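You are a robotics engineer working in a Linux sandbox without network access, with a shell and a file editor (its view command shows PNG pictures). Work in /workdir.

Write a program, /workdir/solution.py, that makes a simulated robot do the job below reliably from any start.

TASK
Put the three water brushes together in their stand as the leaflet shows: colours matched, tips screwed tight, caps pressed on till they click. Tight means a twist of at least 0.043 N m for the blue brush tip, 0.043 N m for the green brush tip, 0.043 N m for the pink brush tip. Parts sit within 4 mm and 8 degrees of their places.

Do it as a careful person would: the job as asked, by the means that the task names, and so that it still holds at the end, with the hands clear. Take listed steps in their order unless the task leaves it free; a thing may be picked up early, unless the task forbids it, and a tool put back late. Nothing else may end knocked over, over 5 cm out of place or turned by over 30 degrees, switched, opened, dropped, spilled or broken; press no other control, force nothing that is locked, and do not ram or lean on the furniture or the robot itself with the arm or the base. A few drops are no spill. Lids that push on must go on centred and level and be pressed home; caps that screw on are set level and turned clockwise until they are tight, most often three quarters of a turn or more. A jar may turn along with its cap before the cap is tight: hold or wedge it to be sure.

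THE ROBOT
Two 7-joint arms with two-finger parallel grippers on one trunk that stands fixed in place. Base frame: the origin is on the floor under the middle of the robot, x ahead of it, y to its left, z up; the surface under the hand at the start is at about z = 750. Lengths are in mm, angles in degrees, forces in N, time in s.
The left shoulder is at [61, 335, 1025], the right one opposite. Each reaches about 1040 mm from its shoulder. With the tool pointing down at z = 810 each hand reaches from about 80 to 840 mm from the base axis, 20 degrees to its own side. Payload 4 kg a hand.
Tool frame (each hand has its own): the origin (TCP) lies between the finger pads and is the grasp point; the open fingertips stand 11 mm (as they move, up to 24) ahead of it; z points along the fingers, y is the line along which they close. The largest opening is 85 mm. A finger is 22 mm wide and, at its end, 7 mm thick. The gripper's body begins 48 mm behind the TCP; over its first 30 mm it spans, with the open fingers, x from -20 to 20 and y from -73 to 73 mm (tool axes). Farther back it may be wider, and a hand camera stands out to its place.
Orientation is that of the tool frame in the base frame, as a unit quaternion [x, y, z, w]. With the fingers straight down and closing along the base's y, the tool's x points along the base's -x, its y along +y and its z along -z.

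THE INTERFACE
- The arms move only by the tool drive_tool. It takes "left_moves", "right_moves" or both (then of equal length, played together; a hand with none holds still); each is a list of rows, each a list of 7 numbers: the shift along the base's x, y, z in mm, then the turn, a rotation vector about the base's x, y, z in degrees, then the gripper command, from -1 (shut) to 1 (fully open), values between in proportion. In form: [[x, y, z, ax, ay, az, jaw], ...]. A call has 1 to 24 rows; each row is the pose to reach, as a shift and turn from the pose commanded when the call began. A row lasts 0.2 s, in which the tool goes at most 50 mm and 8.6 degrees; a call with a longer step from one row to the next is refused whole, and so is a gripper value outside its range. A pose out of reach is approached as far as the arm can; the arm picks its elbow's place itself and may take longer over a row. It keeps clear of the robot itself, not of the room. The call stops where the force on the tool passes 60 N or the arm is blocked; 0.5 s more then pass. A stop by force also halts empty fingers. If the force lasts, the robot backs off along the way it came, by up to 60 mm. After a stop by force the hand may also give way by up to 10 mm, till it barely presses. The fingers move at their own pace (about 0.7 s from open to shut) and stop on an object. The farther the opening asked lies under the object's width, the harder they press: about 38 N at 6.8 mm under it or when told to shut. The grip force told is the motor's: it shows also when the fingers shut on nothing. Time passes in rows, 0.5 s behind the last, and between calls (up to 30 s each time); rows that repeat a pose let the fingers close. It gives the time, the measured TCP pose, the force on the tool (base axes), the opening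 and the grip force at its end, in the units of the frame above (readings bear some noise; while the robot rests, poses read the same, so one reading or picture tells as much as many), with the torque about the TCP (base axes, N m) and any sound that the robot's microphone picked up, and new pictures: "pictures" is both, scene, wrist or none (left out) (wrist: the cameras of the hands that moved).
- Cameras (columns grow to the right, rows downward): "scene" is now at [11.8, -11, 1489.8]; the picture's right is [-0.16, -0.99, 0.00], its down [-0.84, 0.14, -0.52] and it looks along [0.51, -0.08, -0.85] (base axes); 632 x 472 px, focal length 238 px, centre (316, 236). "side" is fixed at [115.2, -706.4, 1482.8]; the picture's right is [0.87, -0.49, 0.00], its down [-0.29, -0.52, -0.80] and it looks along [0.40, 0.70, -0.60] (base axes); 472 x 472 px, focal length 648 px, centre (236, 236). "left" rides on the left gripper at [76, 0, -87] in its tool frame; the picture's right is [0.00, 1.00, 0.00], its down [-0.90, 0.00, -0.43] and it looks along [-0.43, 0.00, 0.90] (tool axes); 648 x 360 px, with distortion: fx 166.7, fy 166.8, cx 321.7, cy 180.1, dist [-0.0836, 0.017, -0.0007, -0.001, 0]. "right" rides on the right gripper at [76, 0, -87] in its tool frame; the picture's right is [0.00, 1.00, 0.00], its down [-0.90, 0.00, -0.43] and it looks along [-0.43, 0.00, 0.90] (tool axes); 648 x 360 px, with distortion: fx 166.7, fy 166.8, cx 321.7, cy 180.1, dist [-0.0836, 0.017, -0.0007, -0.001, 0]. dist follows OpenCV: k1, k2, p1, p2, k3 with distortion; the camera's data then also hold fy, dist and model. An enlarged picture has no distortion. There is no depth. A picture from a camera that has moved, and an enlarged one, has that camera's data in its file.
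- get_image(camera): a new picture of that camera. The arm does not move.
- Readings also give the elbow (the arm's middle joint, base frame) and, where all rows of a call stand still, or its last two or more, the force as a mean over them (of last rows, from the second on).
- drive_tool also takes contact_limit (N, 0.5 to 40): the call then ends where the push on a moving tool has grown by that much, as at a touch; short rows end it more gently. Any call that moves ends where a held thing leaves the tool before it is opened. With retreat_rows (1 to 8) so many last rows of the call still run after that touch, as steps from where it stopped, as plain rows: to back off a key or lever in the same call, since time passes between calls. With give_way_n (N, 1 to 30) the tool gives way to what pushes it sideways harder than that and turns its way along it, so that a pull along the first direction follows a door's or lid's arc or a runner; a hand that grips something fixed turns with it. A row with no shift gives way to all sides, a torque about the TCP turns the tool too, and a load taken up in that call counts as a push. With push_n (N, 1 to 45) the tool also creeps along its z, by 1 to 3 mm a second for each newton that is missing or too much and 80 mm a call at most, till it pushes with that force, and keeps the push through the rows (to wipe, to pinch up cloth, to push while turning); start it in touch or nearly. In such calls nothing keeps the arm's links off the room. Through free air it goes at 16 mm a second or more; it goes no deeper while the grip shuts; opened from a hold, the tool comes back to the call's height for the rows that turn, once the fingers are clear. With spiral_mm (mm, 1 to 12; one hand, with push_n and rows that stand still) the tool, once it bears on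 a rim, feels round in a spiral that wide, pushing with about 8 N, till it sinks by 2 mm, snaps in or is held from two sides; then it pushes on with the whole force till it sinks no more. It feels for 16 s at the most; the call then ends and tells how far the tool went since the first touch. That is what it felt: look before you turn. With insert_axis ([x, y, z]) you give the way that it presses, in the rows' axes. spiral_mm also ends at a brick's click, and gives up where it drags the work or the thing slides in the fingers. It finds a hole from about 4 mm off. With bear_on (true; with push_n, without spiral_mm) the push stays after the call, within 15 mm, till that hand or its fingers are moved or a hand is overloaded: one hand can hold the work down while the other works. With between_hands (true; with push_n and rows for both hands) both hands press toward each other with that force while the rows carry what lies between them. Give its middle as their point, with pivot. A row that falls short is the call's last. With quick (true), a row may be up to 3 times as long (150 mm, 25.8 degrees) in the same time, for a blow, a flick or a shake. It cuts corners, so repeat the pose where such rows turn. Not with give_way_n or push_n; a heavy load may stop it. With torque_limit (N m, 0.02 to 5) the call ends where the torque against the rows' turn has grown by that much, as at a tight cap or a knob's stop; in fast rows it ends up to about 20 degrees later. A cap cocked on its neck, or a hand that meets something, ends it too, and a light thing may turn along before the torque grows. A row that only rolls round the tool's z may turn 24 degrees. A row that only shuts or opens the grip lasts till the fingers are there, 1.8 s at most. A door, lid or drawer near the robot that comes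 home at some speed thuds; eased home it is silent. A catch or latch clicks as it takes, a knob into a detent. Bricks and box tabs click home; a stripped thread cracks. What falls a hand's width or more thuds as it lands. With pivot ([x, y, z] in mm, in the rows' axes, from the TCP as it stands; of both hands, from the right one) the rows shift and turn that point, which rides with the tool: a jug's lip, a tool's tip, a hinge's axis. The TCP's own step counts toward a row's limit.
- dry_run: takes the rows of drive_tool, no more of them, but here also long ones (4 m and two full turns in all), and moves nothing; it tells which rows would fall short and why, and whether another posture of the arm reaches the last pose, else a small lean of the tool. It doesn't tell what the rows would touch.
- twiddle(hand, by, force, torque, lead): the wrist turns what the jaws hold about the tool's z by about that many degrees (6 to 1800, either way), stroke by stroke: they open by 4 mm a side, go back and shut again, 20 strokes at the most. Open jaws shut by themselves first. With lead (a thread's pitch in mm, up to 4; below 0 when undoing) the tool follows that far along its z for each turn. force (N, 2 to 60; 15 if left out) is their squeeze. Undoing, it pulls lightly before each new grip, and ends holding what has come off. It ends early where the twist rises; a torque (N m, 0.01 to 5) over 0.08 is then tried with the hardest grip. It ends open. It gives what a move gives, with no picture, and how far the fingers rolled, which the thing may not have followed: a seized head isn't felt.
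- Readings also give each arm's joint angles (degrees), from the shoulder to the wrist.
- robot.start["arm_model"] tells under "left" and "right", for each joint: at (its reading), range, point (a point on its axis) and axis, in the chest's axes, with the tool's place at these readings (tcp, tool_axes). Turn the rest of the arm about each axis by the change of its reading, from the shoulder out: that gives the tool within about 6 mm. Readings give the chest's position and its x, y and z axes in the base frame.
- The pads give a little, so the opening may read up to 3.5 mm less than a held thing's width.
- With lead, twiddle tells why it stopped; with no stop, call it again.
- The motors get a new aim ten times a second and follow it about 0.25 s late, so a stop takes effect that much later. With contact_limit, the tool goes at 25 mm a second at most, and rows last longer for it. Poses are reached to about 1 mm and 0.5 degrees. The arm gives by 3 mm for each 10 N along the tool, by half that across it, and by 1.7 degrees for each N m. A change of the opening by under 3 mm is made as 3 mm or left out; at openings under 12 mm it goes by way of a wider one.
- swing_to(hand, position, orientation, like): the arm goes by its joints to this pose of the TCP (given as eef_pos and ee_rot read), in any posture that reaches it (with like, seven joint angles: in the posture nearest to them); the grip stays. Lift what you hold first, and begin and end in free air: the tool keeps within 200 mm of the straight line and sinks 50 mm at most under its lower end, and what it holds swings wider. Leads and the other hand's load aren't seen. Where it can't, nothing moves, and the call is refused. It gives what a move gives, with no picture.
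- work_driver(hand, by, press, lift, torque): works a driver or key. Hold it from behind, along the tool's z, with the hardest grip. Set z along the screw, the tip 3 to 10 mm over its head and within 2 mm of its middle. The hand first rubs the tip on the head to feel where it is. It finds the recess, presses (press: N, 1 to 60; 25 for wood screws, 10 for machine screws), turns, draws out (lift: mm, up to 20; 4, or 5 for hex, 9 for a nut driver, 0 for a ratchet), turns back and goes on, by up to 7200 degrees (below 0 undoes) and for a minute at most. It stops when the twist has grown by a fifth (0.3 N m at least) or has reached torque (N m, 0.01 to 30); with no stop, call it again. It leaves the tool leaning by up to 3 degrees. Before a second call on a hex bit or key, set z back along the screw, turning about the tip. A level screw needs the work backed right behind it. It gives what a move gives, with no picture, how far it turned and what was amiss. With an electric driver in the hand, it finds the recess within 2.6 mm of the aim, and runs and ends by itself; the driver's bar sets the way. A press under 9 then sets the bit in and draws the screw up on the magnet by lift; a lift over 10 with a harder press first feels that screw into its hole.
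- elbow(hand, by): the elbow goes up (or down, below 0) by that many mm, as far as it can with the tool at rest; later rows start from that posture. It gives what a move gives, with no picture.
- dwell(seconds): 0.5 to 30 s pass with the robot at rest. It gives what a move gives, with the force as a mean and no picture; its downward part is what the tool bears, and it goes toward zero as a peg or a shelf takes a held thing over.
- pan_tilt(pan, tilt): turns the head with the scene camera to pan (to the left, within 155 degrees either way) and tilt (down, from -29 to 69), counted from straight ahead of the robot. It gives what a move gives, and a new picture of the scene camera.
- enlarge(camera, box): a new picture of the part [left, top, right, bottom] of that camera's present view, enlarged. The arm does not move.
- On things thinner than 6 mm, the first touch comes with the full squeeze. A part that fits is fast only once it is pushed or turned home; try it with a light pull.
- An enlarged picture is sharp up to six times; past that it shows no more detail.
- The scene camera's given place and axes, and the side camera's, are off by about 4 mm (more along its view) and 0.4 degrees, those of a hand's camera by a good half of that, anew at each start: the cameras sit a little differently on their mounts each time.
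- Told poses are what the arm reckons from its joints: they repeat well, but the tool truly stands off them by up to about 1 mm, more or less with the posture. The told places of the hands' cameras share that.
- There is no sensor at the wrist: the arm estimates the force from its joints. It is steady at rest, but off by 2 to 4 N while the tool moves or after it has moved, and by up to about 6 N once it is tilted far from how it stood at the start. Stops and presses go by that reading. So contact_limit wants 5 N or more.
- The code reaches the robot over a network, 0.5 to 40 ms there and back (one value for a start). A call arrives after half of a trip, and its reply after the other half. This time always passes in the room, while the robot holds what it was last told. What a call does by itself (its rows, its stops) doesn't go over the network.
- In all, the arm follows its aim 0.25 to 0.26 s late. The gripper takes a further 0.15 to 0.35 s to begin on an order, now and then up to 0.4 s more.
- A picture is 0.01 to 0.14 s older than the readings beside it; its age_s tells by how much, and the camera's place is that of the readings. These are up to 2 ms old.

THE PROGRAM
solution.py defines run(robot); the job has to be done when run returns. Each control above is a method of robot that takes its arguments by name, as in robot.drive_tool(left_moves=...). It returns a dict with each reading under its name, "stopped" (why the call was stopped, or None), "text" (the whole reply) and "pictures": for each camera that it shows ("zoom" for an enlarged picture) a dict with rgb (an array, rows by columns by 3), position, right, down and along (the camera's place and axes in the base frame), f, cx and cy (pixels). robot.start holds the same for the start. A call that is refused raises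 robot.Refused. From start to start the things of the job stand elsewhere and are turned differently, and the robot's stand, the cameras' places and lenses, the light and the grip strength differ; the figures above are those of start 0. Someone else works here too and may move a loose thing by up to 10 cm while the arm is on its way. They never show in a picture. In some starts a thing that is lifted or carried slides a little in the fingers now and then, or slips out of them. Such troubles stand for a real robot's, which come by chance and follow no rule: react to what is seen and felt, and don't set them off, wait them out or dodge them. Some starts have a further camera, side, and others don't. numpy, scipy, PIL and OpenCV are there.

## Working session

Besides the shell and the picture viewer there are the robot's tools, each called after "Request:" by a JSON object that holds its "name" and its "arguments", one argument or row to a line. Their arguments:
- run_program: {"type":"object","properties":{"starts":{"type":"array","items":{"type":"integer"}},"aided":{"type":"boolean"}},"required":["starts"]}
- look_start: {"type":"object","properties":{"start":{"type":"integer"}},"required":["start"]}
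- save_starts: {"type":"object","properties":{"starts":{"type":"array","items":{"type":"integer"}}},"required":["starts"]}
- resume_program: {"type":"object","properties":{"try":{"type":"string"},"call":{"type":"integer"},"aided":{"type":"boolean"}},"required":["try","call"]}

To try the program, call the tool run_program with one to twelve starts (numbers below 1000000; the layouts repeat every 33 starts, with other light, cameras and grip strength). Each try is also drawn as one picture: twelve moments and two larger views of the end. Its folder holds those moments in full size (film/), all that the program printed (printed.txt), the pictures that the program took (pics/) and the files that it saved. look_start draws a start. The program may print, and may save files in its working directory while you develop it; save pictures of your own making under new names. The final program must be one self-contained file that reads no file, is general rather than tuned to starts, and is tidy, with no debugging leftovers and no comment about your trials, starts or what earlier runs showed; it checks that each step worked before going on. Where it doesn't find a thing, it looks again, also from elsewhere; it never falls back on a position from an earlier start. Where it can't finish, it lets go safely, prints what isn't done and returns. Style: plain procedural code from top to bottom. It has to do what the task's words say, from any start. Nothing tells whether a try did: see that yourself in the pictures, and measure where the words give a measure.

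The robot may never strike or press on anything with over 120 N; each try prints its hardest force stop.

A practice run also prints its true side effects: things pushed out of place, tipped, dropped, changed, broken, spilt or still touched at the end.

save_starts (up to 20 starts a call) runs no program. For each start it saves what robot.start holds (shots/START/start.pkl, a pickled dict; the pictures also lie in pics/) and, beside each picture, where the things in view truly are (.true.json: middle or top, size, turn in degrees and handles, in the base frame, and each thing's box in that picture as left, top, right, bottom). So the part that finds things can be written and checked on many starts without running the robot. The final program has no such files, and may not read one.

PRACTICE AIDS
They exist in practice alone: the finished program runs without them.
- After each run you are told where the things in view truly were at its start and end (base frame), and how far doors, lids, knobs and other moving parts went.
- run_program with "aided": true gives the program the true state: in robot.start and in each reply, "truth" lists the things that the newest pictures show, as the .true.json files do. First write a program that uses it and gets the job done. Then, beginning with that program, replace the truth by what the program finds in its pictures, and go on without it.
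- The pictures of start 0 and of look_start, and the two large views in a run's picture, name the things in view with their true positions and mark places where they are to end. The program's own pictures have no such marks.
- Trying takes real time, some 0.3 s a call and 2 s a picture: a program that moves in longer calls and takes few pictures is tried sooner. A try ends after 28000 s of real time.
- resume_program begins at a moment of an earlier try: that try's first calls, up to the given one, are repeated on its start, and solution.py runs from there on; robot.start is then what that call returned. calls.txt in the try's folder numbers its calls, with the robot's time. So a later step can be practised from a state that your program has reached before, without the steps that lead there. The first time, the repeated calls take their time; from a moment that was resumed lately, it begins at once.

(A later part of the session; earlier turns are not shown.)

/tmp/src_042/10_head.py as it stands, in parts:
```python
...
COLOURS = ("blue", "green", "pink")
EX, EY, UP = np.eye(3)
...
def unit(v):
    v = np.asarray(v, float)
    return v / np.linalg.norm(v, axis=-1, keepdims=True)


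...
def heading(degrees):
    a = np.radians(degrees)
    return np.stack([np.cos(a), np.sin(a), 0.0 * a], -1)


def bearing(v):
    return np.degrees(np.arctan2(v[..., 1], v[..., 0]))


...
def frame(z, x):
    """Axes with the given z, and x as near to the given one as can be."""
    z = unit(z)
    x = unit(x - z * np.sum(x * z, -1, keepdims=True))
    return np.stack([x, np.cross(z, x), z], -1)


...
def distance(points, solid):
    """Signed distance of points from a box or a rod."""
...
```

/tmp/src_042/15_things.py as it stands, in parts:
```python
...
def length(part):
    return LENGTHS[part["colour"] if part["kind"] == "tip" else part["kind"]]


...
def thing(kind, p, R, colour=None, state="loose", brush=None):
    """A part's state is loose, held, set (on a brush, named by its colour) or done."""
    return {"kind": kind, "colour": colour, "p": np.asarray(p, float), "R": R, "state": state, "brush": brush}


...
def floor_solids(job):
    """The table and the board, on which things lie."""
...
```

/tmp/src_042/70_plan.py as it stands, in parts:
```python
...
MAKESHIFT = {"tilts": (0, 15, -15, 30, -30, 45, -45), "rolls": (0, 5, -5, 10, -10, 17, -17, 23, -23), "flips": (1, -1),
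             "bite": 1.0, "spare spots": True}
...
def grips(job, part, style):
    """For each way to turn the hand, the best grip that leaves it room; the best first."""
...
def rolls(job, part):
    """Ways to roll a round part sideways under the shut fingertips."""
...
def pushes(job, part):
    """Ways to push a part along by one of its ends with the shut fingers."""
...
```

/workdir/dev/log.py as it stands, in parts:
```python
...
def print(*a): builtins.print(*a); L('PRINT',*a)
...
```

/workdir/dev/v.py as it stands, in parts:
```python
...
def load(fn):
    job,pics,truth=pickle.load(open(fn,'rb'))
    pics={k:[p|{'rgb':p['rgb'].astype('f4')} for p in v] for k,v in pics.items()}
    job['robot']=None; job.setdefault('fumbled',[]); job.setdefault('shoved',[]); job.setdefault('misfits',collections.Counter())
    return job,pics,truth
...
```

View /workdir/dev/o.png

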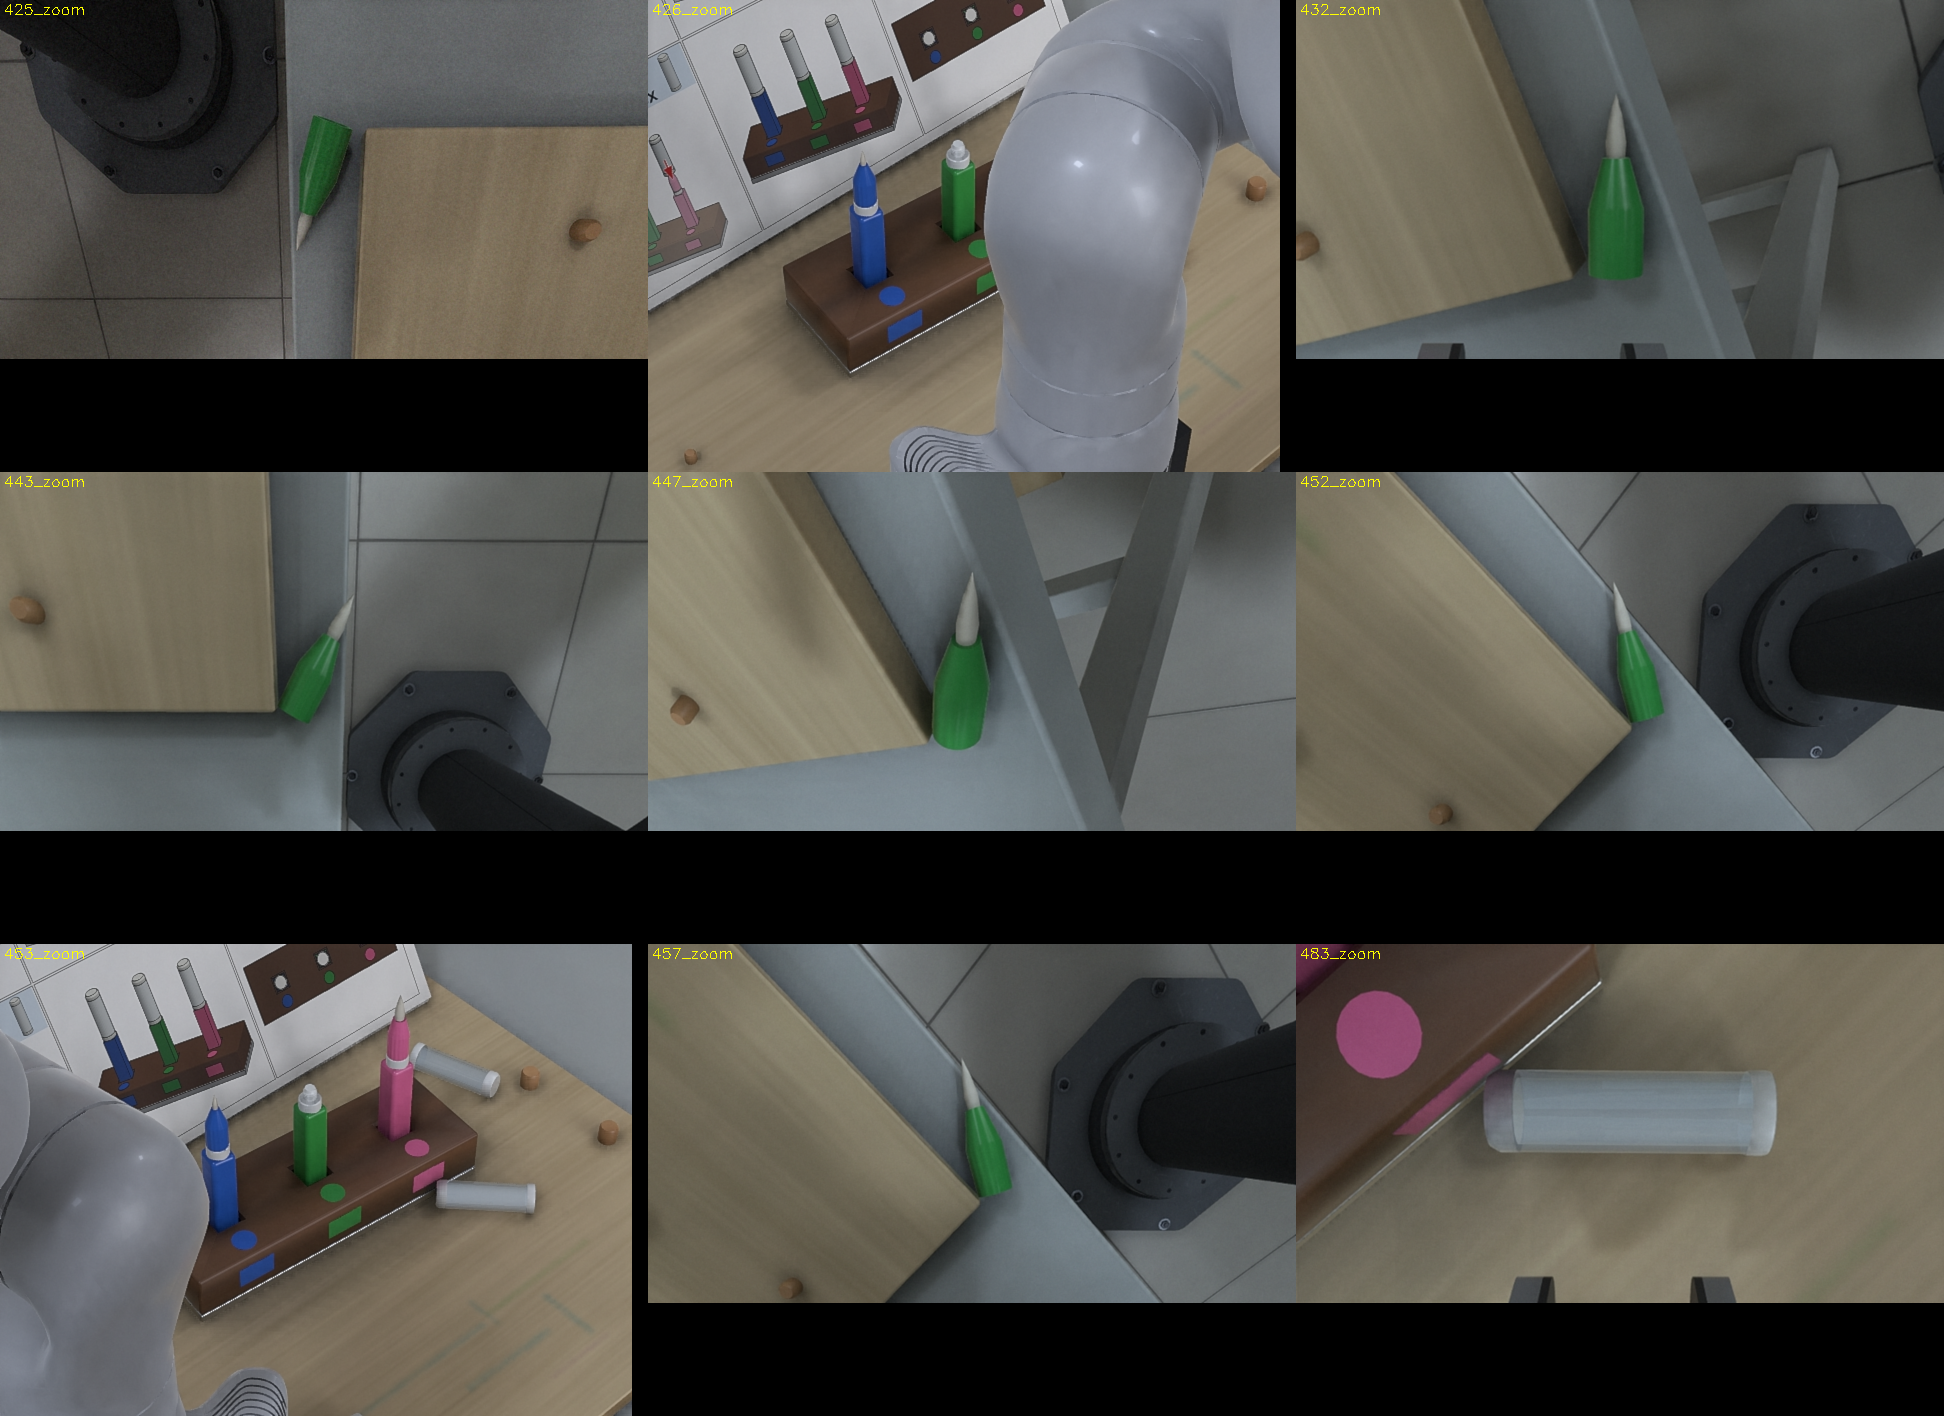

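```bash
cd /workdir && cat dev/src/15_things.py; cat dev/lib.py; cat dev/exp12.py; cat dev/log.py
```

```text
# ---------------------------------------------------------------- the things of the set
# The board's frame lies in the middle of its front edge, with x toward the leaflet.
# The stand's frame lies in its middle socket's mouth, with x away from the dots and y toward blue.
# SEATS are the heights over a barrel's lower end at which parts rest before they are screwed or pressed.

BOARD_WIDTH, BOARD_DEPTH, BOARD_THICKNESS = 460.0, 520.0, 12.0
TABLE_HEIGHT, TABLE_RIM = 750.0, 30.0
PEGS = [(x, y, radius) for x in (75.0, 145.0, 215.0) for y, radius in ((200.0, 3.5), (-200.0, 6.5))]
PEG_HEIGHT = 12.0
LEAFLET_FOOT, LEAFLET_WIDTH, LEAFLET_LENGTH, LEAFLET_LEAN = 320.0, 420.0, 324.0, 35.0
STAND_HALF = np.array([36.0, 105.0, 18.0])
SOCKETS = {"blue": 65 * EY, "green": 0 * EY, "pink": -65 * EY}
DOT_OFFSET, SOCKET_DEPTH = -23 * EX, 30.0
LENGTHS = {"barrel": 99.0, "cap": 61.0, "blue": 39.0, "green": 43.0, "pink": 46.0}
SEATS = {"barrel": 0.0, "tip": 95.0, "cap": 87.0}
THREAD_TRAVEL = 3.0
TUFTS = {"blue": 1.6, "green": 2.3, "pink": 2.9}
BODY_MIDDLES = {"barrel": 42.0, "tip": 12.5, "cap": 30.5}
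WIDTHS = {"barrel": 16.0, "tip": 13.0, "cap": 18.8}


def length(part):
    return LENGTHS[part["colour"] if part["kind"] == "tip" else part["kind"]]


def middle(part):
    return part["p"] + part["R"][:, 2] * length(part) / 2


def piece(points, paint):
    """A convex piece of a thing; the paint says how its outline is told from what lies behind."""
    hull = ConvexHull(points)
    centre = points.mean(0)
    return {"points": points[hull.vertices], "planes": np.unique(hull.equations.round(5), axis=0), "paint": paint,
            "centre": centre, "reach": norm(points - centre).max()}


def lathe(profile, paint, at=(0, 0, 0)):
    """A round piece from (height, radius) pairs."""
    ring = heading(np.arange(0, 360, 12))
    return piece(np.concatenate([radius * ring + height * UP for height, radius in profile]) + at, paint)


def corners(low, high):
    return np.array([[x, y, z] for x in (low[0], high[0]) for y in (low[1], high[1]) for z in (low[2], high[2])], float)


def block(low, high, paint, rounding=0.0):
    ball = unit([[x, y, z] for x in range(-2, 3) for y in range(-2, 3) for z in range(-2, 3) if 2 in np.abs([x, y, z])])
    inner = corners(np.add(low, rounding), np.subtract(high, rounding))
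    return piece((inner[:, None] + rounding * ball).reshape(-1, 3), paint)


@functools.cache
def shape(kind, colour):
    """The pieces of a thing, in its own frame."""
    if kind == "barrel":
        return [block([-8, -8, 0], [8, 8, 84], colour, 2.5), lathe([(84, 6.7), (90.4, 6.7), (91.2, 6.0)], "white"),
                lathe([(91.2, 3.85), (96.7, 3.85), (99.2, 2.8)], "white")]
    if kind == "tip":
        end, tuft = LENGTHS[colour], TUFTS[colour]
        return [lathe([(0, 6.5), (16, 6.5), (28, tuft + 0.7)], colour),
                lathe([(28, 0.9 * tuft), (28 + 0.25 * (end - 28), tuft), (end - 0.5, 0.25)], "white")]
    if kind == "cap":
        return [lathe([(0, 9.4), (5, 9.4)], "white"), lathe([(5, 9.0), (55, 9.0)], "clear"),
                lathe([(55, 9.0), (58.5, 9.0), (61, 7.0)], "white")]
    if kind == "stand":
        dots = [lathe([(0, 8), (0.1, 8)], name, SOCKETS[name] + DOT_OFFSET) for name in COLOURS]
        return dots + [block(STAND_HALF * [-1, -1, -2], STAND_HALF * [1, 1, 0], "brown")]
    if kind == "board":
        sheet = corners([0, -LEAFLET_WIDTH / 2, 0], [4, LEAFLET_WIDTH / 2, LEAFLET_LENGTH]) @ turn(EY, LEAFLET_LEAN).T
        pegs = [lathe([(0, radius), (PEG_HEIGHT, radius)], "brown", (x, y, 0)) for x, y, radius in PEGS]
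        return [block([0, -BOARD_WIDTH / 2, -BOARD_THICKNESS], [BOARD_DEPTH, BOARD_WIDTH / 2, 0], "wood"),
                piece(sheet + LEAFLET_FOOT * EX, None)] + pegs
    y, end = FULL_OPENING / 2 + 0.3, finger_end(FULL_OPENING)
    arc = np.radians(np.arange(0, 91, 15))
    rim = np.c_[6 + 5 * np.cos(arc), 0 * arc, end - 5 + 5 * np.sin(arc)]
    pad = np.concatenate([rim, rim * [-1, 1, 1], [[11, 0, end - 37.5], [-11, 0, end - 37.5]]])
    pad = np.concatenate([pad + y * EY, pad + (y + 1.5) * EY])
    return [piece(pad, "dark"), piece(pad * [1, -1, 1], "dark")]


def thing(kind, p, R, colour=None, state="loose", brush=None):
    """A part's state is loose, held, set (on a brush, named by its colour) or done."""
    return {"kind": kind, "colour": colour, "p": np.asarray(p, float), "R": R, "state": state, "brush": brush}


def in_stand(job, brush=None):
    return [part for part in job["parts"] if part["brush"] and brush in (None, part["brush"])]


def placed(job, kind, brush):
    return next((part for part in in_stand(job, brush) if part["kind"] == kind), None)


def loose(job):
    return [part for part in job["parts"] if part["state"] == "loose"]


def all_but(job, parts):
    return [part for part in job["parts"] if not any(part is other for other in parts)]


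def upper_end(part):
    return part["p"] + part["R"][:, 2] * length(part)


def axis_points(part, count=8):
    return part["p"] + np.linspace(0, length(part), count)[:, None] * part["R"][:, 2]


def name_of(part):
    return " ".join(word for word in (part["colour"], part["kind"]) if word)


def part_solids(part):
    p, R = part["p"], part["R"]
    if part["kind"] == "barrel":
        return [box(p + 42 * R[:, 2], R, [8, 8, 42]), rod(p, R, 7, 84, 91), rod(p, R, 4, 91, 99)]
    if part["kind"] == "tip":
        return [rod(p, R, 6.5, 0, 19), rod(p, R, 5, 19, 28), rod(p, R, 2.5, 28, length(part))]
    return [rod(p, R, 9.3, 0, length(part))]


def leaflet_solid(job):
    """The leaflet and the easel behind it."""
    board = job["board"]
    R = board["R"] @ turn(EY, LEAFLET_LEAN)
    half = np.array([75, LEAFLET_WIDTH / 2 + 3, LEAFLET_LENGTH / 2 + 3])
    return box(board["p"] + LEAFLET_FOOT * board["R"][:, 0] + R @ [half[0] - 4, 0, half[2]], R, half)


def floor_solids(job):
    """The table and the board, on which things lie."""
    solids = [box([0, 0, job["table_z"] - 500], np.eye(3), [3000, 3000, 500])]
    board = job["board"]
    if board is not None:
        half = np.array([BOARD_DEPTH, BOARD_WIDTH, BOARD_THICKNESS]) / 2
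        solids.append(box(board["p"] + board["R"] @ (half * [1, 0, -1]), board["R"], half))
    return solids


def standing_solids(job, without=None):
    """All that stands or lies on the table and the board, but for what is held and the part named."""
    board, stand, solids = job["board"], job["stand"], []
    if board is not None:
        solids += [rod(board["p"] + board["R"] @ [x, y, 0], board["R"], radius, 0, PEG_HEIGHT) for x, y, radius in PEGS]
        solids.append(leaflet_solid(job))
    if stand is not None:
        solids.append(box(stand["p"] - STAND_HALF[2] * UP, stand["R"], STAND_HALF))
    for part in job["parts"]:
        if part is not without and part["state"] != "held":
            solids += part_solids(part)
    return solids


def room_solids(job, without=None):
    return floor_solids(job) + standing_solids(job, without)
# dev helpers: exec'd on top of the concatenated sources
import glob,pickle,json,time,sys,os
src=''.join(open(f).read() for f in sorted(glob.glob('/workdir/dev/src/*.py')))
exec(compile(src,'/workdir/dev/all.py','exec')); open('/workdir/dev/all.py','w').write(src)
np.set_printoptions(precision=2,suppress=True,linewidth=200)
def offline_job(s):
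    st=pickle.load(open(f'/workdir/shots/{s}/start.pkl','rb'))
    job=dict(robot=None,now={},held={},table_z=750.,board=None,stand=None,parts=[],cameras={},heard='',parked={})
    note(job,st); job['arm']={h:learn_arm(st,h) for h in HANDS}
    for c in ('scene','left','right'): learn_camera(job,c,st['pictures'][c])
    return job
def loadshot(fn):
    d=json.load(open(fn[:-4]+'.json')); d['rgb']=cv2.imread(fn)[...,::-1].copy(); return d
def pic(job,cam,shot,balls=False):
    p=as_picture(job,cam,shot)
    if not balls: p['balls']=np.zeros((0,4))
    return p
def draw(picture,found=None,k=1,things=(),job=None):
    im=cv2.resize(np.clip(picture['rgb'],0,255).astype('u1'),None,fx=k,fy=k,interpolation=cv2.INTER_CUBIC)
    for s in found or []:
        if s['picture'] is picture:
            for px,w in zip(s['pixels'],s['weights']):
                q=(px+.5)*k-.5
                cv2.circle(im,(int(q[0]*16),int(q[1]*16)),12,(255,int(255*min(1,w*1.3)),0),-1,cv2.LINE_AA,4)
    for t in things:
        for so in shape(t['kind'],t['colour']):
            P,n=outline(picture,t,so,known_things(job) if job else [t])
            for px in project(picture,P)[0]:
                q=(px+.5)*k-.5; cv2.circle(im,(int(q[0]*16),int(q[1]*16)),12,(0,255,255),-1,cv2.LINE_AA,4)
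    return im
def mont(ims,n,out='/workdir/dev/o.png',sc=1):
    h=max(i.shape[0] for i in ims);w=max(i.shape[1] for i in ims);R=(len(ims)+n-1)//n
    M=np.zeros((R*h,n*w,3),np.uint8)
    for k,i in enumerate(ims): M[k//n*h:k//n*h+i.shape[0],k%n*w:k%n*w+i.shape[1]]=i
    if sc!=1: M=cv2.resize(M,None,fx=sc,fy=sc,interpolation=cv2.INTER_AREA)
    cv2.imwrite(out,M[...,::-1])
def text(im,t,y=14): cv2.putText(im,str(t),(3,y),0,.5,(255,255,0),1); return im
def loadjob(s,pat='runs/*_start%d/job.pkl'):
    job,views,T,truth=pickle.load(open(sorted(glob.glob(pat%s))[-1],'rb'))
    views=[(k,p|{'rgb':p['rgb'].astype('f4')}) for k,p in views]
    job['robot']=None; job.setdefault('fumbled',[])
    return job,views,truth
def true_of(part,truth):
    c=[t for t in truth if part['kind'] in t['name'] and (part['colour'] or '') in t['name']]
    return min(c,key=lambda t:norm(middle(part)-t['centre'])) if c else None


def _run(robot):
    job,_,_=pickle.load(open(DUMP,'rb'))
    job.setdefault('shoved',[]); job.setdefault('misfits',collections.Counter()); job['robot']=robot; job['faults']=(Setback,ValueError,robot.Refused); G['job']=job
    note(job,robot.start)
    _note=note
    def n2(job,r):
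        if VERBOSE:
            h=VERBOSE; L('   ',r[h+'_eef_pos'],r[h+'_force'],r[h+'_torque'],r[h+'_width'],r[h+'_grip_force'],r['stopped'] and r['stopped'][:130])
        return _note(job,r)
    globals()['note']=n2
    tries=collections.Counter()
    while (step := next_step(job, tries)) is not None and len(tries)<STEPS:
        attempt(job, "The %s of the %s brush" % step, do_step, *step, tries[step] > 0)
        tries[step] += 4
    for hand in HANDS: park(job,hand)
DUMP='/workdir/runs/034_start45/0420_examine.pkl'; VERBOSE=None; STEPS=1


# ======== dev logging (not part of the final program)
import sys, time, pickle, traceback, builtins
np.set_printoptions(precision=1, suppress=True, linewidth=200)
LOG=open('log.txt','w',buffering=1); G={'calls':0,'truth':{}}
def L(*a): LOG.write('%6.1f c%-4d '%(G['job']['now']['time_s'] if 'job' in G else 0,G['calls'])+' '.join(str(x) for x in a)+'\n')
def print(*a): builtins.print(*a); L('PRINT',*a)
def err(part):
    c=[t for t in G.get('newest',[]) if part['kind'] in t['name'] and (part['colour'] or '') in t['name']]
    if not c: return ''
    m=part['p']-18*UP if part['kind']=='stand' else middle(part)
    t=min(c,key=lambda t:norm(m-t['centre']))
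    return 'err%s tilt %.0f/%s'%(m-t['centre'],angle_between(part['R'][:,2],UP),t['tilt'])
class Spy:
    def __init__(s,r): s.r=r; s.start=r.start; s.Refused=r.Refused
    def __getattr__(s,n):
        f=getattr(s.r,n)
        def g(**k):
            G['calls']+=1
            try: r=f(**k)
            except s.r.Refused as e: G['calls']-=1; L('REFUSED',n,str(e)[:200],joints(G['job'],k['hand']) if 'hand' in k else '',np.array(k.get('like',0))); raise
            if r.get('truth'): G['newest']=r['truth']
            if n=='twiddle': L('twiddle',r.get('fingers rolled'),r.get('strokes'),r['stopped'],r[k['hand']+'_eef_pos'],r[k['hand']+'_width'])
            elif r.get('stopped') or r.get('heard') or 'push_n' in k:
                h=k.get('hand') or ('left' if 'left_moves' in k else 'right'); L('  ',n,k.get('push_n',''),(r.get('stopped') or '').replace('the force on the tool changed by as much as was asked; the commanded pose now lies on the row\'s line, as far along as the tool got','touch'),r.get('heard') or '',r[h+'_eef_pos'],r[h+'_force'],r[h+'_width'])
            return r
        return g
def wrap(name,after):
    f=globals()[name]
    def g(*a,**k):
        try: r=f(*a,**k)
        except Setback as e:
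            if not getattr(e,'seen',0):
                e.seen=1; L(name,'SETBACK',e); dump('fail',a[0]|{'failed':[x for x in a if isinstance(x,dict) and 'kind' in x]},pictures=G['pics'])
            raise
        after(r,*a,**k); return r
    globals()[name]=g
def _begin(r,*a): G['job']=r
wrap('begin',_begin)
def dump(tag,job,**k):
    slim=lambda v: [p|{'rgb':np.clip(p['rgb'],0,255).astype('u1')} for p in v]
    pickle.dump(({a:b for a,b in job.items() if a not in ('robot','faults')},{a:slim(b) for a,b in k.items()},G.get('newest')),open('%04d_%s.pkl'%(G['calls'],tag),'wb'))
wrap('first_survey',lambda r,job: (L('survey missing',missing(job),'board z %.1f'%job['board']['p'][2],err(job['stand'])),dump('survey',job)))
wrap('survey',lambda r,job,k,b: L('re-survey missing',missing(job)))
wrap('examine',lambda r,job,p: (L('examine',name_of(p),'%.2f'%p['match'],err(p)),dump('examine',job,pictures=[r])))
wrap('plan_pick',lambda pl,job,p,*a,**k: L('plan',name_of(p),'NONE' if pl is None else '%s t%d r%d f%d s%d b%.1f o%d %d'%(pl['hand'],pl['tilt'],pl['roll'],pl['flip'],pl['spot'],pl['bite'],pl['opening']-WIDTHS[p['kind']],pl['total'])))
wrap('fit_around',lambda r,job,p,pics: len(pics)>1 and L(' second look',name_of(p),'%.2f'%p['match'],err(p),G['shifts'][viewpoint(pics[0])]))
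wrap('take',lambda h,job,p,*a: L('taken',name_of(p),'w',job['now'][h+'_width'],'f',job['now'][h+'_grip_force'],p['grip_p'],p['grip_R'][:,2]*10))
_fit=fit
def fit(job,groups,*a,**k):
    r=_fit(job,groups,*a,**k); G['found']=r['found']; G['shifts']=r['shifts']; G['groups']=groups; return r
G['pics']=[]
wrap('holds',lambda r,job,h,k: r or L(' not held: width',job['now'][h+'_width'],job['now'][h+'_force'],job['now'][h+'_eef_pos'],job['aim'][h][0]))
wrap('as_picture',lambda r,*a: G.update(pics=G['pics'][-5:]+[r]))
wrap('revised_grip',lambda pl,job,p,plan: pl and L(' revised t%d r%d f%d s%d b%.1f o%d'%(pl['tilt'],pl['roll'],pl['flip'],pl['spot'],pl['bite'],pl['opening']-WIDTHS[p['kind']])))
def _watch(_,job,h,b,r,earlier=(),**k):
    p=job['held'][h]; t=G['groups'][-1]['things'][0]
    L(' watch m %.2f %.2f'%(p['match'],t['match']),'off',p['p']-seat(job,p['kind'],b)[0],'grip',p['grip_p'],p['grip_R'][:,2]*10,err(p),'| tgt',err(t),'scene',G['shifts'][viewpoint(r[1])],[sum(len(s['weights']) for s in G['found'] if s['picture'] is q and s['thing'] is o) for q in r for o in (p,t)])
    dump('watch',job,pictures=r,earlier=earlier)
wrap('measure',_watch)
def _ss(r,job,pics):
    if not r: L(' stand stays',r,err(job['stand'])); dump('stand',job,pictures=pics)
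wrap('stand_stays',_ss)
wrap('find_stand',lambda r,job,pics: L(' find stand',r,job['stand'] and ('%.2f'%job['stand']['match'],err(job['stand']))))
wrap('set_on',lambda r,job,h,b: L('set on',b))
wrap('lay_aside',lambda r,job,h: L('laid aside'))
wrap('check_brush',lambda r,job,h,b,*a: L(' check',b,['%.2f'%p['match'] for p in in_stand(job,b)],err(in_stand(job,b)[-1])))
wrap('do_step',lambda r,job,k,b,a: L('DONE',k,b))
wrap('plan_shove',lambda pl,job,p: L('plan shove',name_of(p),middle(p),pl and (pl['hand'],'roll' if pl['rolls'] else 'push',pl['shift'],10*pl['R'][:,2],10*pl['out'],int(pl['cost']))))
wrap('search_around',lambda r,job,p,h: L('searched',p,h,'missing',missing(job)))
wrap('look_on_brush',lambda r,job,k,b: L('look on brush',k,b,placed(job,k,b) is not None))
wrap('thread_left',lambda r,job,h,b: L('thread left',b,r))
wrap('bring_witness',lambda r,job,h: L(' witness',r,camera_now(job,OTHER[h])[0]-job['held'][h]['p']))
_recover=recover
def recover(job):
    e=sys.exc_info()[1]
    if not isinstance(e,Setback): L('EXC',traceback.format_exc()); builtins.print('EXC',traceback.format_exc()[-600:])
    _recover(job)
_run=run
def run(robot):
    t0=time.process_time()
    try: _run(Spy(robot))
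    except Exception: L(traceback.format_exc()); raise
    builtins.print('robot time %.0f, cpu %.0f, calls %d'%(G['job']['now']['time_s'],time.process_time()-t0,G['calls']))
```

```bash
cd /workdir && grep -n "def lying" -A22 dev/src/*.py | head -60; grep -n "def hand_balls" -A40 dev/src/20_arms.py; grep -n "def finger_end" -A8 dev/src/*.py;  grep -n "def set_jaw" -A22 dev/src/30_move.py; grep -n "def floor_height" -A10 dev/src/*.py; ls runs/041_start143/*.pkl | head; nproc
```

```text
dev/src/50_find.py:131:def lying(job, kind, colour, eye, point, direction):
dev/src/50_find.py-132-    """The ways in which a part may lie where the ray from an eye through a point meets it.
dev/src/50_find.py-133-
dev/src/50_find.py-134-    It may point either way; at an edge it may lie on the upper floor, on the lower one, or on both.
dev/src/50_find.py-135-    """
dev/src/50_find.py-136-    ray, reach, guesses = unit(point - eye), BODY_MIDDLES[kind], []
dev/src/50_find.py-137-    floor = max(floor_height(job, point) - BOARD_THICKNESS / 2, job["table_z"] + BOARD_THICKNESS / 2)
dev/src/50_find.py-138-    rough = point + ray * (floor + WIDTHS[kind] / 2 - point[2]) / ray[2]
dev/src/50_find.py-139-    ends = rough + np.outer([-reach - 5, reach + 5], direction)
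dev/src/50_find.py-140-    floors = [set(floor_height(job, end + corners([-7, -7, 0], [7, 7, 0]))) for end in ends]
dev/src/50_find.py-141-    for back, front in set(itertools.product(*floors)) | {(max(floors[0] | floors[1]),) * 2}:
dev/src/50_find.py-142-        for way in (1, -1):
dev/src/50_find.py-143-            slope = 0.2 if kind == "tip" and colour != "blue" and back == front else 0.0
dev/src/50_find.py-144-            centre = point + ray * ((back + front + WIDTHS[kind]) / 2 + 1.5 * slope - point[2]) / ray[2]
dev/src/50_find.py-145-            axis = unit(way * (direction + (front - back) / (2 * reach + 10) * UP) - slope * UP)
dev/src/50_find.py-146-            guesses.append(thing(kind, centre - reach * axis, frame(axis, UP), colour))
dev/src/50_find.py-147-    return guesses
dev/src/50_find.py-148-
dev/src/50_find.py-149-
dev/src/50_find.py:150:def lying_leeway(part, pictures, shift=5.0, lift=2.0):
dev/src/50_find.py-151-    level = frame(UP, part["R"][:, 2] + 1e-6 * EX)
dev/src/50_find.py-152-    turns = [0.5, 0.7, 6] if part["kind"] == "barrel" else [0, 6, 8]
dev/src/50_find.py-153-    return leeway([part], pictures, middle(part), level, [shift, shift, lift], turns)
dev/src/50_find.py-154-
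dev/src/50_find.py-155-
dev/src/50_find.py-156-def likelihood(job, groups, reach):
dev/src/50_find.py-157-    """Fits a guess at a part (the first group) and rates it; white ends count extra, as they tell how a barrel or cap lies."""
dev/src/50_find.py-158-    part, found = groups[0]["things"][0], fit(job, groups, reach)["found"]
dev/src/50_find.py-159-    return part["match"] + 0.6 * (part["kind"] != "tip") * edge_share(part, found, "white")
dev/src/50_find.py-160-
dev/src/50_find.py-161-
dev/src/50_find.py-162-def best_guess(job, parts, pictures, reach, restarts=0):
dev/src/50_find.py-163-    """Of guesses at one lying part, the one that fits the pictures best."""
dev/src/50_find.py-164-    best = max(parts, key=lambda part: likelihood(job, [lying_leeway(part, pictures)], reach))
dev/src/50_find.py-165-    if restarts:
dev/src/50_find.py-166-        fit(job, [lying_leeway(best, pictures)], reach, restarts)
dev/src/50_find.py-167-    return best
dev/src/50_find.py-168-
dev/src/50_find.py-169-
dev/src/50_find.py-170-def overlaps(job, part):
dev/src/50_find.py-171-    """Whether a part would lie in a thing that is known."""
dev/src/50_find.py-172-    line = part["p"] + np.linspace(4, length(part) - 4, 12)[:, None] * part["R"][:, 2]
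107:def hand_balls(opening, fine=False):
108-    """Balls (x, y, z, radius; tool frame) that cover the hand; fine ones follow the fingers closely."""
109-    y, z = opening / 2, finger_end(opening)
110-    if fine:
111-        finger = [(x, y + 3.5, z - back, 3.5) for x in (-8, -3, 3, 8) for back in (3.2, 8, 14, 20, 27, 34)]
112-        finger += [(x, y + out, z - 0.2, 0.2) for x in (-10.8, -4, 4, 10.8) for out in (0.2, 6.8)]
113-        finger += [(x, y + 9.5 + 0.3 * back, z - 9.5 - back, 3.5) for x in (-4.5, 4.5) for back in (0, 5, 10, 16, 22)]
114-        finger += [(x, y + out, z - back, 9) for x in (-5, 5) for out, back in ((8, 42), (18, 42), (27, 47))]
115-        finger += [(x, y + 7 + share * (6 - y), z - 44 - 57 * share, 7) for x in (-10, 0, 10) for share in (0.15, 0.3, 0.45)]
116-        finger += [(x, 0.6 * y + 37, z - 64, 12) for x in (-3, 3)] + [(x, 14, -62, 15) for x in (-6, 6)]
117-    else:
118-        finger = [(0, y + 4, z - 10, 13), (0, y + 7, z - 27, 14), (0, y + 19, z - 47, 19), (0, 0.6 * y + 35, z - 66, 18),
119-                  (0, 0.7 * y + 9, z - 60, 19), (0, 16, -68, 25)]
120-    finger = np.array(finger + [(0, 0.25 * y + 50, z - 90, 16), (0, 22, -85, 24), (58, 28, -151, 28)], float)
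121-    body = [(0, 0, -back, 42) for back in (122, 150, 185, 220, 255)]
122-    body += [(-42, 0, -92, 19), (-42, 0, -110, 19), (80, 0, -97, 22), (52, 0, -113, 13), (58, 0, -151, 28)]
123-    return np.concatenate([finger, finger * [1, -1, 1, 1], body])
124-
125-
126-def arm_balls(arm, q, tool_balls):
127-    """Centres and radii of balls that cover the arm and what is fixed to its tool."""
128-    places, _, R = chain(arm, q)
129-    links = [places[:, 1] + t * (places[:, 3] - places[:, 1]) for t in np.linspace(0.3, 1, 5)]
130-    links += [places[:, 3] + t * (places[:, 5] - places[:, 3]) for t in np.linspace(0.2, 1, 5)]
131-    tool = places[:, 7:] + tool_balls[:, :3] @ R.transpose(0, 2, 1)
132-    return np.concatenate([np.stack(links, 1), tool], 1), np.r_[[56] * 5, [50] * 4, 58, tool_balls[:, 3]]
133-
134-
135-def ball_gap(centres, radii, other_centres, other_radii):
136-    """Least gap between each set of balls and one other set."""
137-    square = (centres ** 2).sum(-1)[..., None] + (other_centres ** 2).sum(-1) - 2 * centres @ other_centres.T
138-    return (np.sqrt(np.maximum(square, 0)) - radii[:, None] - other_radii).min((-1, -2))
139-
140-
141-def trunk_solids(job):
142-    """The mast, the head and the arms' feet."""
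143-    solids = [rod(np.array([-40.0, 0, 0]), np.eye(3), 45, 700, 1450), rod(np.zeros(3), np.eye(3), 110, 1420, 1580)]
144-    for hand in HANDS:
145-        shoulder = job["arm"][hand]["points"][1]
146-        solids.append(rod(shoulder, np.eye(3), 55, -300, 50))
147-    return solids
dev/src/20_arms.py:102:def finger_end(opening):
dev/src/20_arms.py-103-    """How far the fingertips stand ahead of the TCP."""
dev/src/20_arms.py-104-    return FINGER_END - 57 + np.sqrt(57 ** 2 - (opening / 2 - 6.4) ** 2)
dev/src/20_arms.py-105-
dev/src/20_arms.py-106-
dev/src/20_arms.py-107-def hand_balls(opening, fine=False):
dev/src/20_arms.py-108-    """Balls (x, y, z, radius; tool frame) that cover the hand; fine ones follow the fingers closely."""
dev/src/20_arms.py-109-    y, z = opening / 2, finger_end(opening)
dev/src/20_arms.py-110-    if fine:
29:def set_jaw(job, hand, opening):
30-    """Drives the fingers to an opening and returns the opening that they reach."""
31-    job["jaw"][hand] = jaw_for(opening)
32-    note(job, job["robot"].drive_tool(**{hand + "_moves": [[0, 0, 0, 0, 0, 0, job["jaw"][hand]]]}))
33-    return job["now"][hand + "_width"]
34-
35-
36-def drive(job, hand, p, R=None, step=25.0, rest=0, **options):
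37-    """Moves the tool in a straight line, by step mm a row; returns the last reply."""
38-    p0, R0 = job["aim"][hand]
39-    R = R0 if R is None else R
40-    shift, swing = p - p0, rotvec(R @ R0.T)
41-    count = int(max(norm(shift) / step, norm(swing) / 6)) + 1
42-    calls = -(-count // (24 - rest))
43-    count = -(-count // calls)
44-    shares = np.minimum(np.arange(1, count + rest + 1), count)[:, None] / (count * calls)
45-    rows = np.c_[shares * shift, shares * swing, np.full(len(shares), job["jaw"][hand])].tolist()
46-    for call in range(calls):
47-        reply = note(job, job["robot"].drive_tool(**{hand + "_moves": rows}, **options))
48-        if reply["stopped"]:
49-            break
50-    at, axes = tool_pose(job, hand)
51-    if reply["stopped"] or norm(at - p) > 6 or norm(rotvec(axes @ R.T)) > 3:
dev/src/50_find.py:120:def floor_height(job, points):
dev/src/50_find.py-121-    """Height of the stand, the board or the table under points."""
dev/src/50_find.py-122-    board, stand = job["board"], job["stand"]
dev/src/50_find.py-123-    x, y, _ = np.moveaxis((points - board["p"]) @ board["R"], -1, 0)
dev/src/50_find.py-124-    heights = np.where((x > 0) & (x < BOARD_DEPTH) & (np.abs(y) < BOARD_WIDTH / 2), board["p"][2], job["table_z"])
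dev/src/50_find.py-125-    if stand is None:
dev/src/50_find.py-126-        return heights
dev/src/50_find.py-127-    x, y, z = np.moveaxis((points - stand["p"]) @ stand["R"], -1, 0)
dev/src/50_find.py-128-    return np.where((np.abs(x) < STAND_HALF[0]) & (np.abs(y) < STAND_HALF[1]) & (z > 0), stand["p"][2], heights)
dev/src/50_find.py-129-
dev/src/50_find.py-130-
runs/041_start143/0025_survey.pkl
runs/041_start143/0028_examine.pkl
runs/041_start143/0031_examine.pkl
runs/041_start143/0054_examine.pkl
runs/041_start143/0059_examine.pkl
runs/041_start143/0082_watch.pkl
runs/041_start143/0086_watch.pkl
runs/041_start143/0090_watch.pkl
runs/041_start143/0099_examine.pkl
runs/041_start143/0117_watch.pkl
2
```

```bash
cd /workdir && cat > dev/stress.py <<'E'
exec(open('/workdir/dev/lib.py').read())
job,_,_=pickle.load(open('runs/041_start143/0025_survey.pkl','rb'))
job['parts']=[]; job['fumbled']=[]; B=job['board']
def sample(rng,where):
    while True:
        col=COLOURS[rng.integers(3)]; slope=0 if col=='blue' else 0.2
        ax=unit(heading(rng.uniform(0,360))-slope*UP)
        if where=='rim': xy=[rng.uniform(-24,-6),rng.uniform(-200,200)]
        if where=='corner': xy=[rng.uniform(-24,20),230+rng.uniform(-25,22)]
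        if where=='side': xy=[rng.uniform(40,300),230+rng.uniform(6,25)]
        c=B['p']+B['R']@np.r_[xy,0]; c[2]=job['table_z']+6.5+1.5*slope
        t=thing('tip',c-12.5*ax,frame(ax,UP),col)
        hs=np.array([0.1,8,16,22,28,35,length(t)]); rs=np.array([6.3,6.5,6.5,4.8,3,2,0.3])
        ring=np.concatenate([t['p']+h*ax+r*np.outer([1,-1],unit(np.cross(UP,ax))) for h,r in zip(np.linspace(0,length(t),30),np.interp(np.linspace(0,length(t),30),hs,rs))])
        g=distance(ring,floor_solids(job)[1]).min()
        if 0.05<g<GAP: return t,g
def local(t):
    return ((t['p']-B['p'])@B['R'])[:2], bearing(t['R'][:,2]@B['R'])
GAP=3
if __name__=='__main__':
  rng=np.random.default_rng(1)
  for where in sys.argv[2:]:
    C=collections.Counter()
    for i in range(int(sys.argv[1])):
        t,g=sample(rng,where); job['parts']=[t]
        G=grips(job,t,MAKESHIFT); b=G[0]['bite'] if G else 0
        cls='good' if b>=3 else 'weak' if G else 'none'
        if cls!='good':
            w=rolls(job,t)+pushes(job,t); w=min(w,key=lambda w:w['cost']) if w else None
            cls+='+'+('-' if w is None else 'roll' if w['rolls'] else 'push' if w['shift']@t['R'][:,2]>0 else 'nibpush')
            print(where,t['colour'],local(t),'%.1f'%g,cls,G and [G[0][k] for k in ('tilt','roll','spot','bite')],flush=True)
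        C[cls]+=1
    print(where,dict(C),flush=True)
E
time python3 dev/stress.py 40 corner rim side 2>&1 | sed 's/np.float64//g; s/array//g' | cut -c1-150
```

```text
corner blue (([ -8.49, 227.22]), (-104.39895605003242)) 2.4 none+nibpush []
corner green (([ 24.84, 236.17]), (165.94272366706022)) 0.1 weak+roll [(-15.0), (23.0), (-4.0), (2.5)]
corner green (([ -6.65, 201.94]), (130.6378477606575)) 1.9 weak+- [(-15.0), (-23.0), (-4.0), (2.5)]
corner pink (([ -6.2 , 231.14]), (-141.1113080035979)) 2.2 weak+- [(30.0), (5.0), (12.0), (2.5)]
corner blue (([ -6.23, 232.92]), (52.638773278905525)) 0.4 weak+roll [(-30.0), (-10.0), (12.0), (2.5)]
corner green (([  1.85, 238.13]), (-157.95120384837261)) 0.5 weak+nibpush [(-30.0), (10.0), (12.0), (2.5)]
corner green (([ -5.32, 200.84]), (135.49078337810226)) 0.9 weak+- [(-15.0), (-23.0), (-4.0), (2.5)]
corner green (([ -6.47, 216.54]), (133.56925858977152)) 1.9 weak+- [(30.0), (-5.0), (12.0), (2.5)]
corner pink (([ -1.72, 240.91]), (-121.7514252022601)) 0.9 weak+nibpush [(30.0), (5.0), (-4.0), (2.5)]
corner blue (([ -3.89, 233.76]), (57.58910912311031)) 0.4 weak+roll [(45.0), (-10.0), (12.0), (2.5)]
corner blue (([  1.92, 234.62]), (57.58877457235733)) 1.2 weak+roll [(45.0), (0.0), (12.0), (2.5)]
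corner pink (([ 12.83, 238.16]), (-174.22064067014423)) 0.4 weak+roll [(-15.0), (23.0), (-4.0), (2.5)]
corner blue (([ -3.61, 237.  ]), (-128.47816181414655)) 1.0 none+nibpush []
corner green (([ 17.06, 236.59]), (154.04025382076176)) 0.9 weak+roll [(-15.0), (23.0), (-4.0), (2.5)]
corner blue (([ -1.9, 229.5]), (-168.4419971027395)) 0.6 weak+- [(45.0), (0.0), (12.0), (2.5)]
corner blue (([ -9.54, 215.41]), (83.67307432877523)) 1.5 none+push []
corner green (([ -8.12, 233.17]), (46.82435961064365)) 1.8 weak+roll [(30.0), (-23.0), (-4.0), (2.5)]
corner blue (([ -2.83, 232.56]), (-163.28166809690663)) 1.0 weak+- [(45.0), (0.0), (12.0), (2.5)]
corner pink (([ -7.8 , 200.59]), (106.09049755830948)) 1.7 weak+push [(-15.0), (-23.0), (-4.0), (2.5)]
corner {'good': 21, 'none+nibpush': 2, 'weak+roll': 7, 'weak+-': 6, 'weak+nibpush': 2, 'none+push': 1, 'weak+push': 1}
rim green (([ -3.34, 142.76]), (-153.2953127767883)) 0.5 weak+- [(30.0), (5.0), (12.0), (2.5)]
rim green (([ -6.25, -82.16]), (113.67643595974182)) 0.5 weak+- [(-15.0), (-23.0), (-4.0), (2.5)]
rim blue (([-5.14, 10.96]), (147.606112490344)) 1.8 weak+- [(45.0), (0.0), (12.0), (2.5)]
rim green (([  -5.99, -205.09]), (133.89969592568525)) 1.4 weak+- [(-15.0), (-23.0), (-4.0), (2.5)]
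rim blue (([ -6.34, 157.57]), (137.36572472032893)) 2.1 weak+- [(45.0), (0.0), (12.0), (2.5)]
rim green (([ -12.4, -133.1]), (76.7582267130252)) 2.5 weak+roll [(30.0), (-23.0), (-4.0), (2.5)]
rim blue (([ -7.3 , 198.41]), (-106.32676499639138)) 1.3 none+roll []
rim pink (([ -8.3 , -66.28]), (118.69289100610888)) 2.8 weak+- [(-15.0), (-23.0), (-4.0), (2.5)]
rim green (([ -11.95, -132.72]), (-74.21863052645365)) 0.2 weak+roll [(30.0), (23.0), (-4.0), (2.5)]
rim green (([-5.08, 56.97]), (-134.12414735815804)) 0.6 weak+- [(-15.0), (23.0), (-4.0), (2.5)]
rim pink (([  -4.2, -103.4]), (-138.8032974245845)) 0.1 weak+- [(-15.0), (23.0), (-4.0), (2.5)]
rim blue (([-8.48, 72.35]), (89.8280659526797)) 1.9 none+push []
rim green (([ -6.5 , 107.33]), (132.96913265562463)) 1.9 weak+- [(30.0), (-10.0), (12.0), (2.5)]
rim blue (([ -10.21, -133.75]), (83.57687484827852)) 2.0 none+roll []
rim blue (([-16.05,  35.77]), (67.43730371672265)) 0.8 weak+roll [(30.0), (-5.0), (-4.0), (2.5)]
rim blue (([ -4.12, -46.68]), (-142.38029367220372)) 0.3 weak+- [(-30.0), (10.0), (12.0), (2.5)]
rim pink (([-7.6, 26.8]), (-120.80058233463865)) 2.2 weak+- [(-15.0), (23.0), (-4.0), (2.5)]
rim blue (([ -4.  , 197.72]), (-150.1993606580139)) 0.9 weak+- [(45.0), (0.0), (12.0), (2.5)]
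rim pink (([ -6.97, -67.54]), (136.4198584480524)) 2.6 weak+- [(30.0), (-10.0), (12.0), (2.5)]
rim green (([-10.41, -27.19]), (85.7975587666685)) 2.8 weak+roll [(-15.0), (-23.0), (-4.0), (2.5)]
rim green (([-11.26, 127.25]), (-82.68730741964438)) 2.9 weak+roll [(30.0), (23.0), (-4.0), (2.5)]
rim pink (([  -8.54, -102.81]), (91.91217411266194)) 2.2 weak+roll [(-15.0), (-23.0), (-4.0), (2.5)]
rim blue (([  -9.05, -143.8 ]), (-88.32712511143993)) 2.1 none+push []
rim blue (([ -9.64, 106.59]), (-81.10386436212869)) 0.8 none+roll []
rim green (([ -13.32, -143.31]), (75.19841829023909)) 2.3 weak+roll [(30.0), (-17.0), (-4.0), (2.5)]
rim green (([-11.7 ,  80.48]), (79.70549943598533)) 2.5 weak+push [(30.0), (-23.0), (-4.0), (2.5)]
rim pink (([ -9.04, 189.08]), (-93.64503335120392)) 2.8 weak+roll [(-15.0), (23.0), (-4.0), (2.5)]
rim blue (([ -12.39, -139.22]), (-76.19501570610063)) 2.1 none+push []
rim blue (([ -7.5 , -55.59]), (119.65102154434102)) 2.0 none+- []
rim blue (([  -6.39, -167.89]), (122.5415394686746)) 1.1 none+- []
rim pink (([  -3.77, -126.13]), (-146.88070834807795)) 0.3 weak+- [(30.0), (10.0), (12.0), (2.5)]
rim pink (([  -8.33, -199.88]), (108.64926310875167)) 2.4 weak+- [(-15.0), (-23.0), (-4.0), (2.5)]
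rim {'weak+-': 15, 'good': 8, 'weak+roll': 8, 'none+roll': 3, 'none+push': 3, 'weak+push': 1, 'none+-': 2}
side pink (([304.06, 233.43]), (119.78067521527315)) 0.3 weak+roll [(30.0), (10.0), (12.0), (2.5)]
side green (([260.74, 239.  ]), (4.595122001563837)) 2.7 weak+roll [(-15.0), (-23.0), (-4.0), (2.5)]
side green (([181.17, 236.37]), (6.9312511008010915)) 0.1 weak+roll [(-15.0), (-23.0), (-4.0), (2.5)]
side pink (([176.76, 237.71]), (2.23214230534912)) 1.4 weak+roll [(-15.0), (-23.0), (-4.0), (2.5)]
side green (([266.35, 244.33]), (-164.04479765705906)) 2.4 weak+roll [(30.0), (17.0), (-4.0), (2.5)]
side green (([199.45, 238.13]), (6.251837750722039)) 1.9 weak+roll [(-15.0), (-23.0), (-4.0), (2.5)]
side green (([ 59.42, 236.14]), (147.66197429154568)) 0.8 weak+roll [(-15.0), (23.0), (-4.0), (2.5)]
side blue (([197.75, 233.23]), (114.38298556307855)) 0.6 weak+roll [(45.0), (5.0), (12.0), (2.5)]
side green (([147.89, 238.37]), (-179.3117316703185)) 1.7 weak+roll [(-15.0), (23.0), (-4.0), (2.5)]
side green (([150.54, 242.55]), (-163.6924310718136)) 0.4 weak+roll [(30.0), (23.0), (-4.0), (2.5)]
side green (([ 57.55, 236.21]), (24.15661341385767)) 0.5 weak+roll [(-15.0), (-23.0), (-4.0), (2.5)]
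side blue (([289.02, 238.44]), (167.68664388755585)) 2.3 none+roll []
side blue (([ 85.28, 234.15]), (121.12089061417896)) 0.9 weak+roll [(45.0), (0.0), (12.0), (2.5)]
side pink (([199.12, 233.85]), (71.90872576288005)) 1.9 weak+roll [(30.0), (0.0), (9.0), (2.5)]
side pink (([141.08, 237.61]), (29.333607278444436)) 2.1 weak+roll [(-15.0), (-23.0), (-4.0), (2.5)]
side green (([133.34, 243.43]), (-162.776715212061)) 0.7 weak+roll [(30.0), (17.0), (-4.0), (2.5)]
side pink (([102.08, 238.41]), (27.09938042985028)) 2.8 weak+roll [(-15.0), (-23.0), (-4.0), (2.5)]
side pink (([280.23, 238.32]), (177.89879837284533)) 2.0 weak+roll [(-15.0), (23.0), (-4.0), (2.5)]
side pink (([128.1 , 235.05]), (41.67071131884658)) 0.3 weak+roll [(-15.0), (-23.0), (-4.0), (2.5)]
side pink (([168.69, 238.54]), (12.257611296831659)) 2.4 weak+roll [(-15.0), (-23.0), (-4.0), (2.5)]
side green (([152.68, 235.85]), (125.25568534882751)) 2.2 weak+roll [(30.0), (10.0), (12.0), (2.5)]
side green (([190.52, 234.69]), (109.89743069478024)) 2.5 weak+roll [(30.0), (0.0), (9.0), (2.5)]
side green (([311.05, 237.81]), (176.849582042237)) 1.5 weak+roll [(-15.0), (23.0), (-4.0), (2.5)]
side blue (([ 58.04, 246.52]), (-159.51296231568512)) 2.4 weak+roll [(30.0), (5.0), (-4.0), (2.5)]
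side blue (([116.34, 237.98]), (15.663977885428594)) 1.9 none+roll []
side blue (([ 85.78, 238.64]), (171.14212511829876)) 2.4 none+roll []
side blue (([254.15, 235.56]), (132.50004546232236)) 1.3 weak+roll [(45.0), (10.0), (12.0), (2.5)]
side pink (([201.71, 236.4 ]), (163.40092373303432)) 0.4 weak+roll [(-15.0), (23.0), (-4.0), (2.5)]
side green (([215.55, 236.56]), (155.4488785661412)) 0.8 weak+roll [(-15.0), (23.0), (-4.0), (2.5)]
side {'weak+roll': 26, 'good': 11, 'none+roll': 3}
real	2m5.074s
user	1m57.520s
sys	0m7.526s
```

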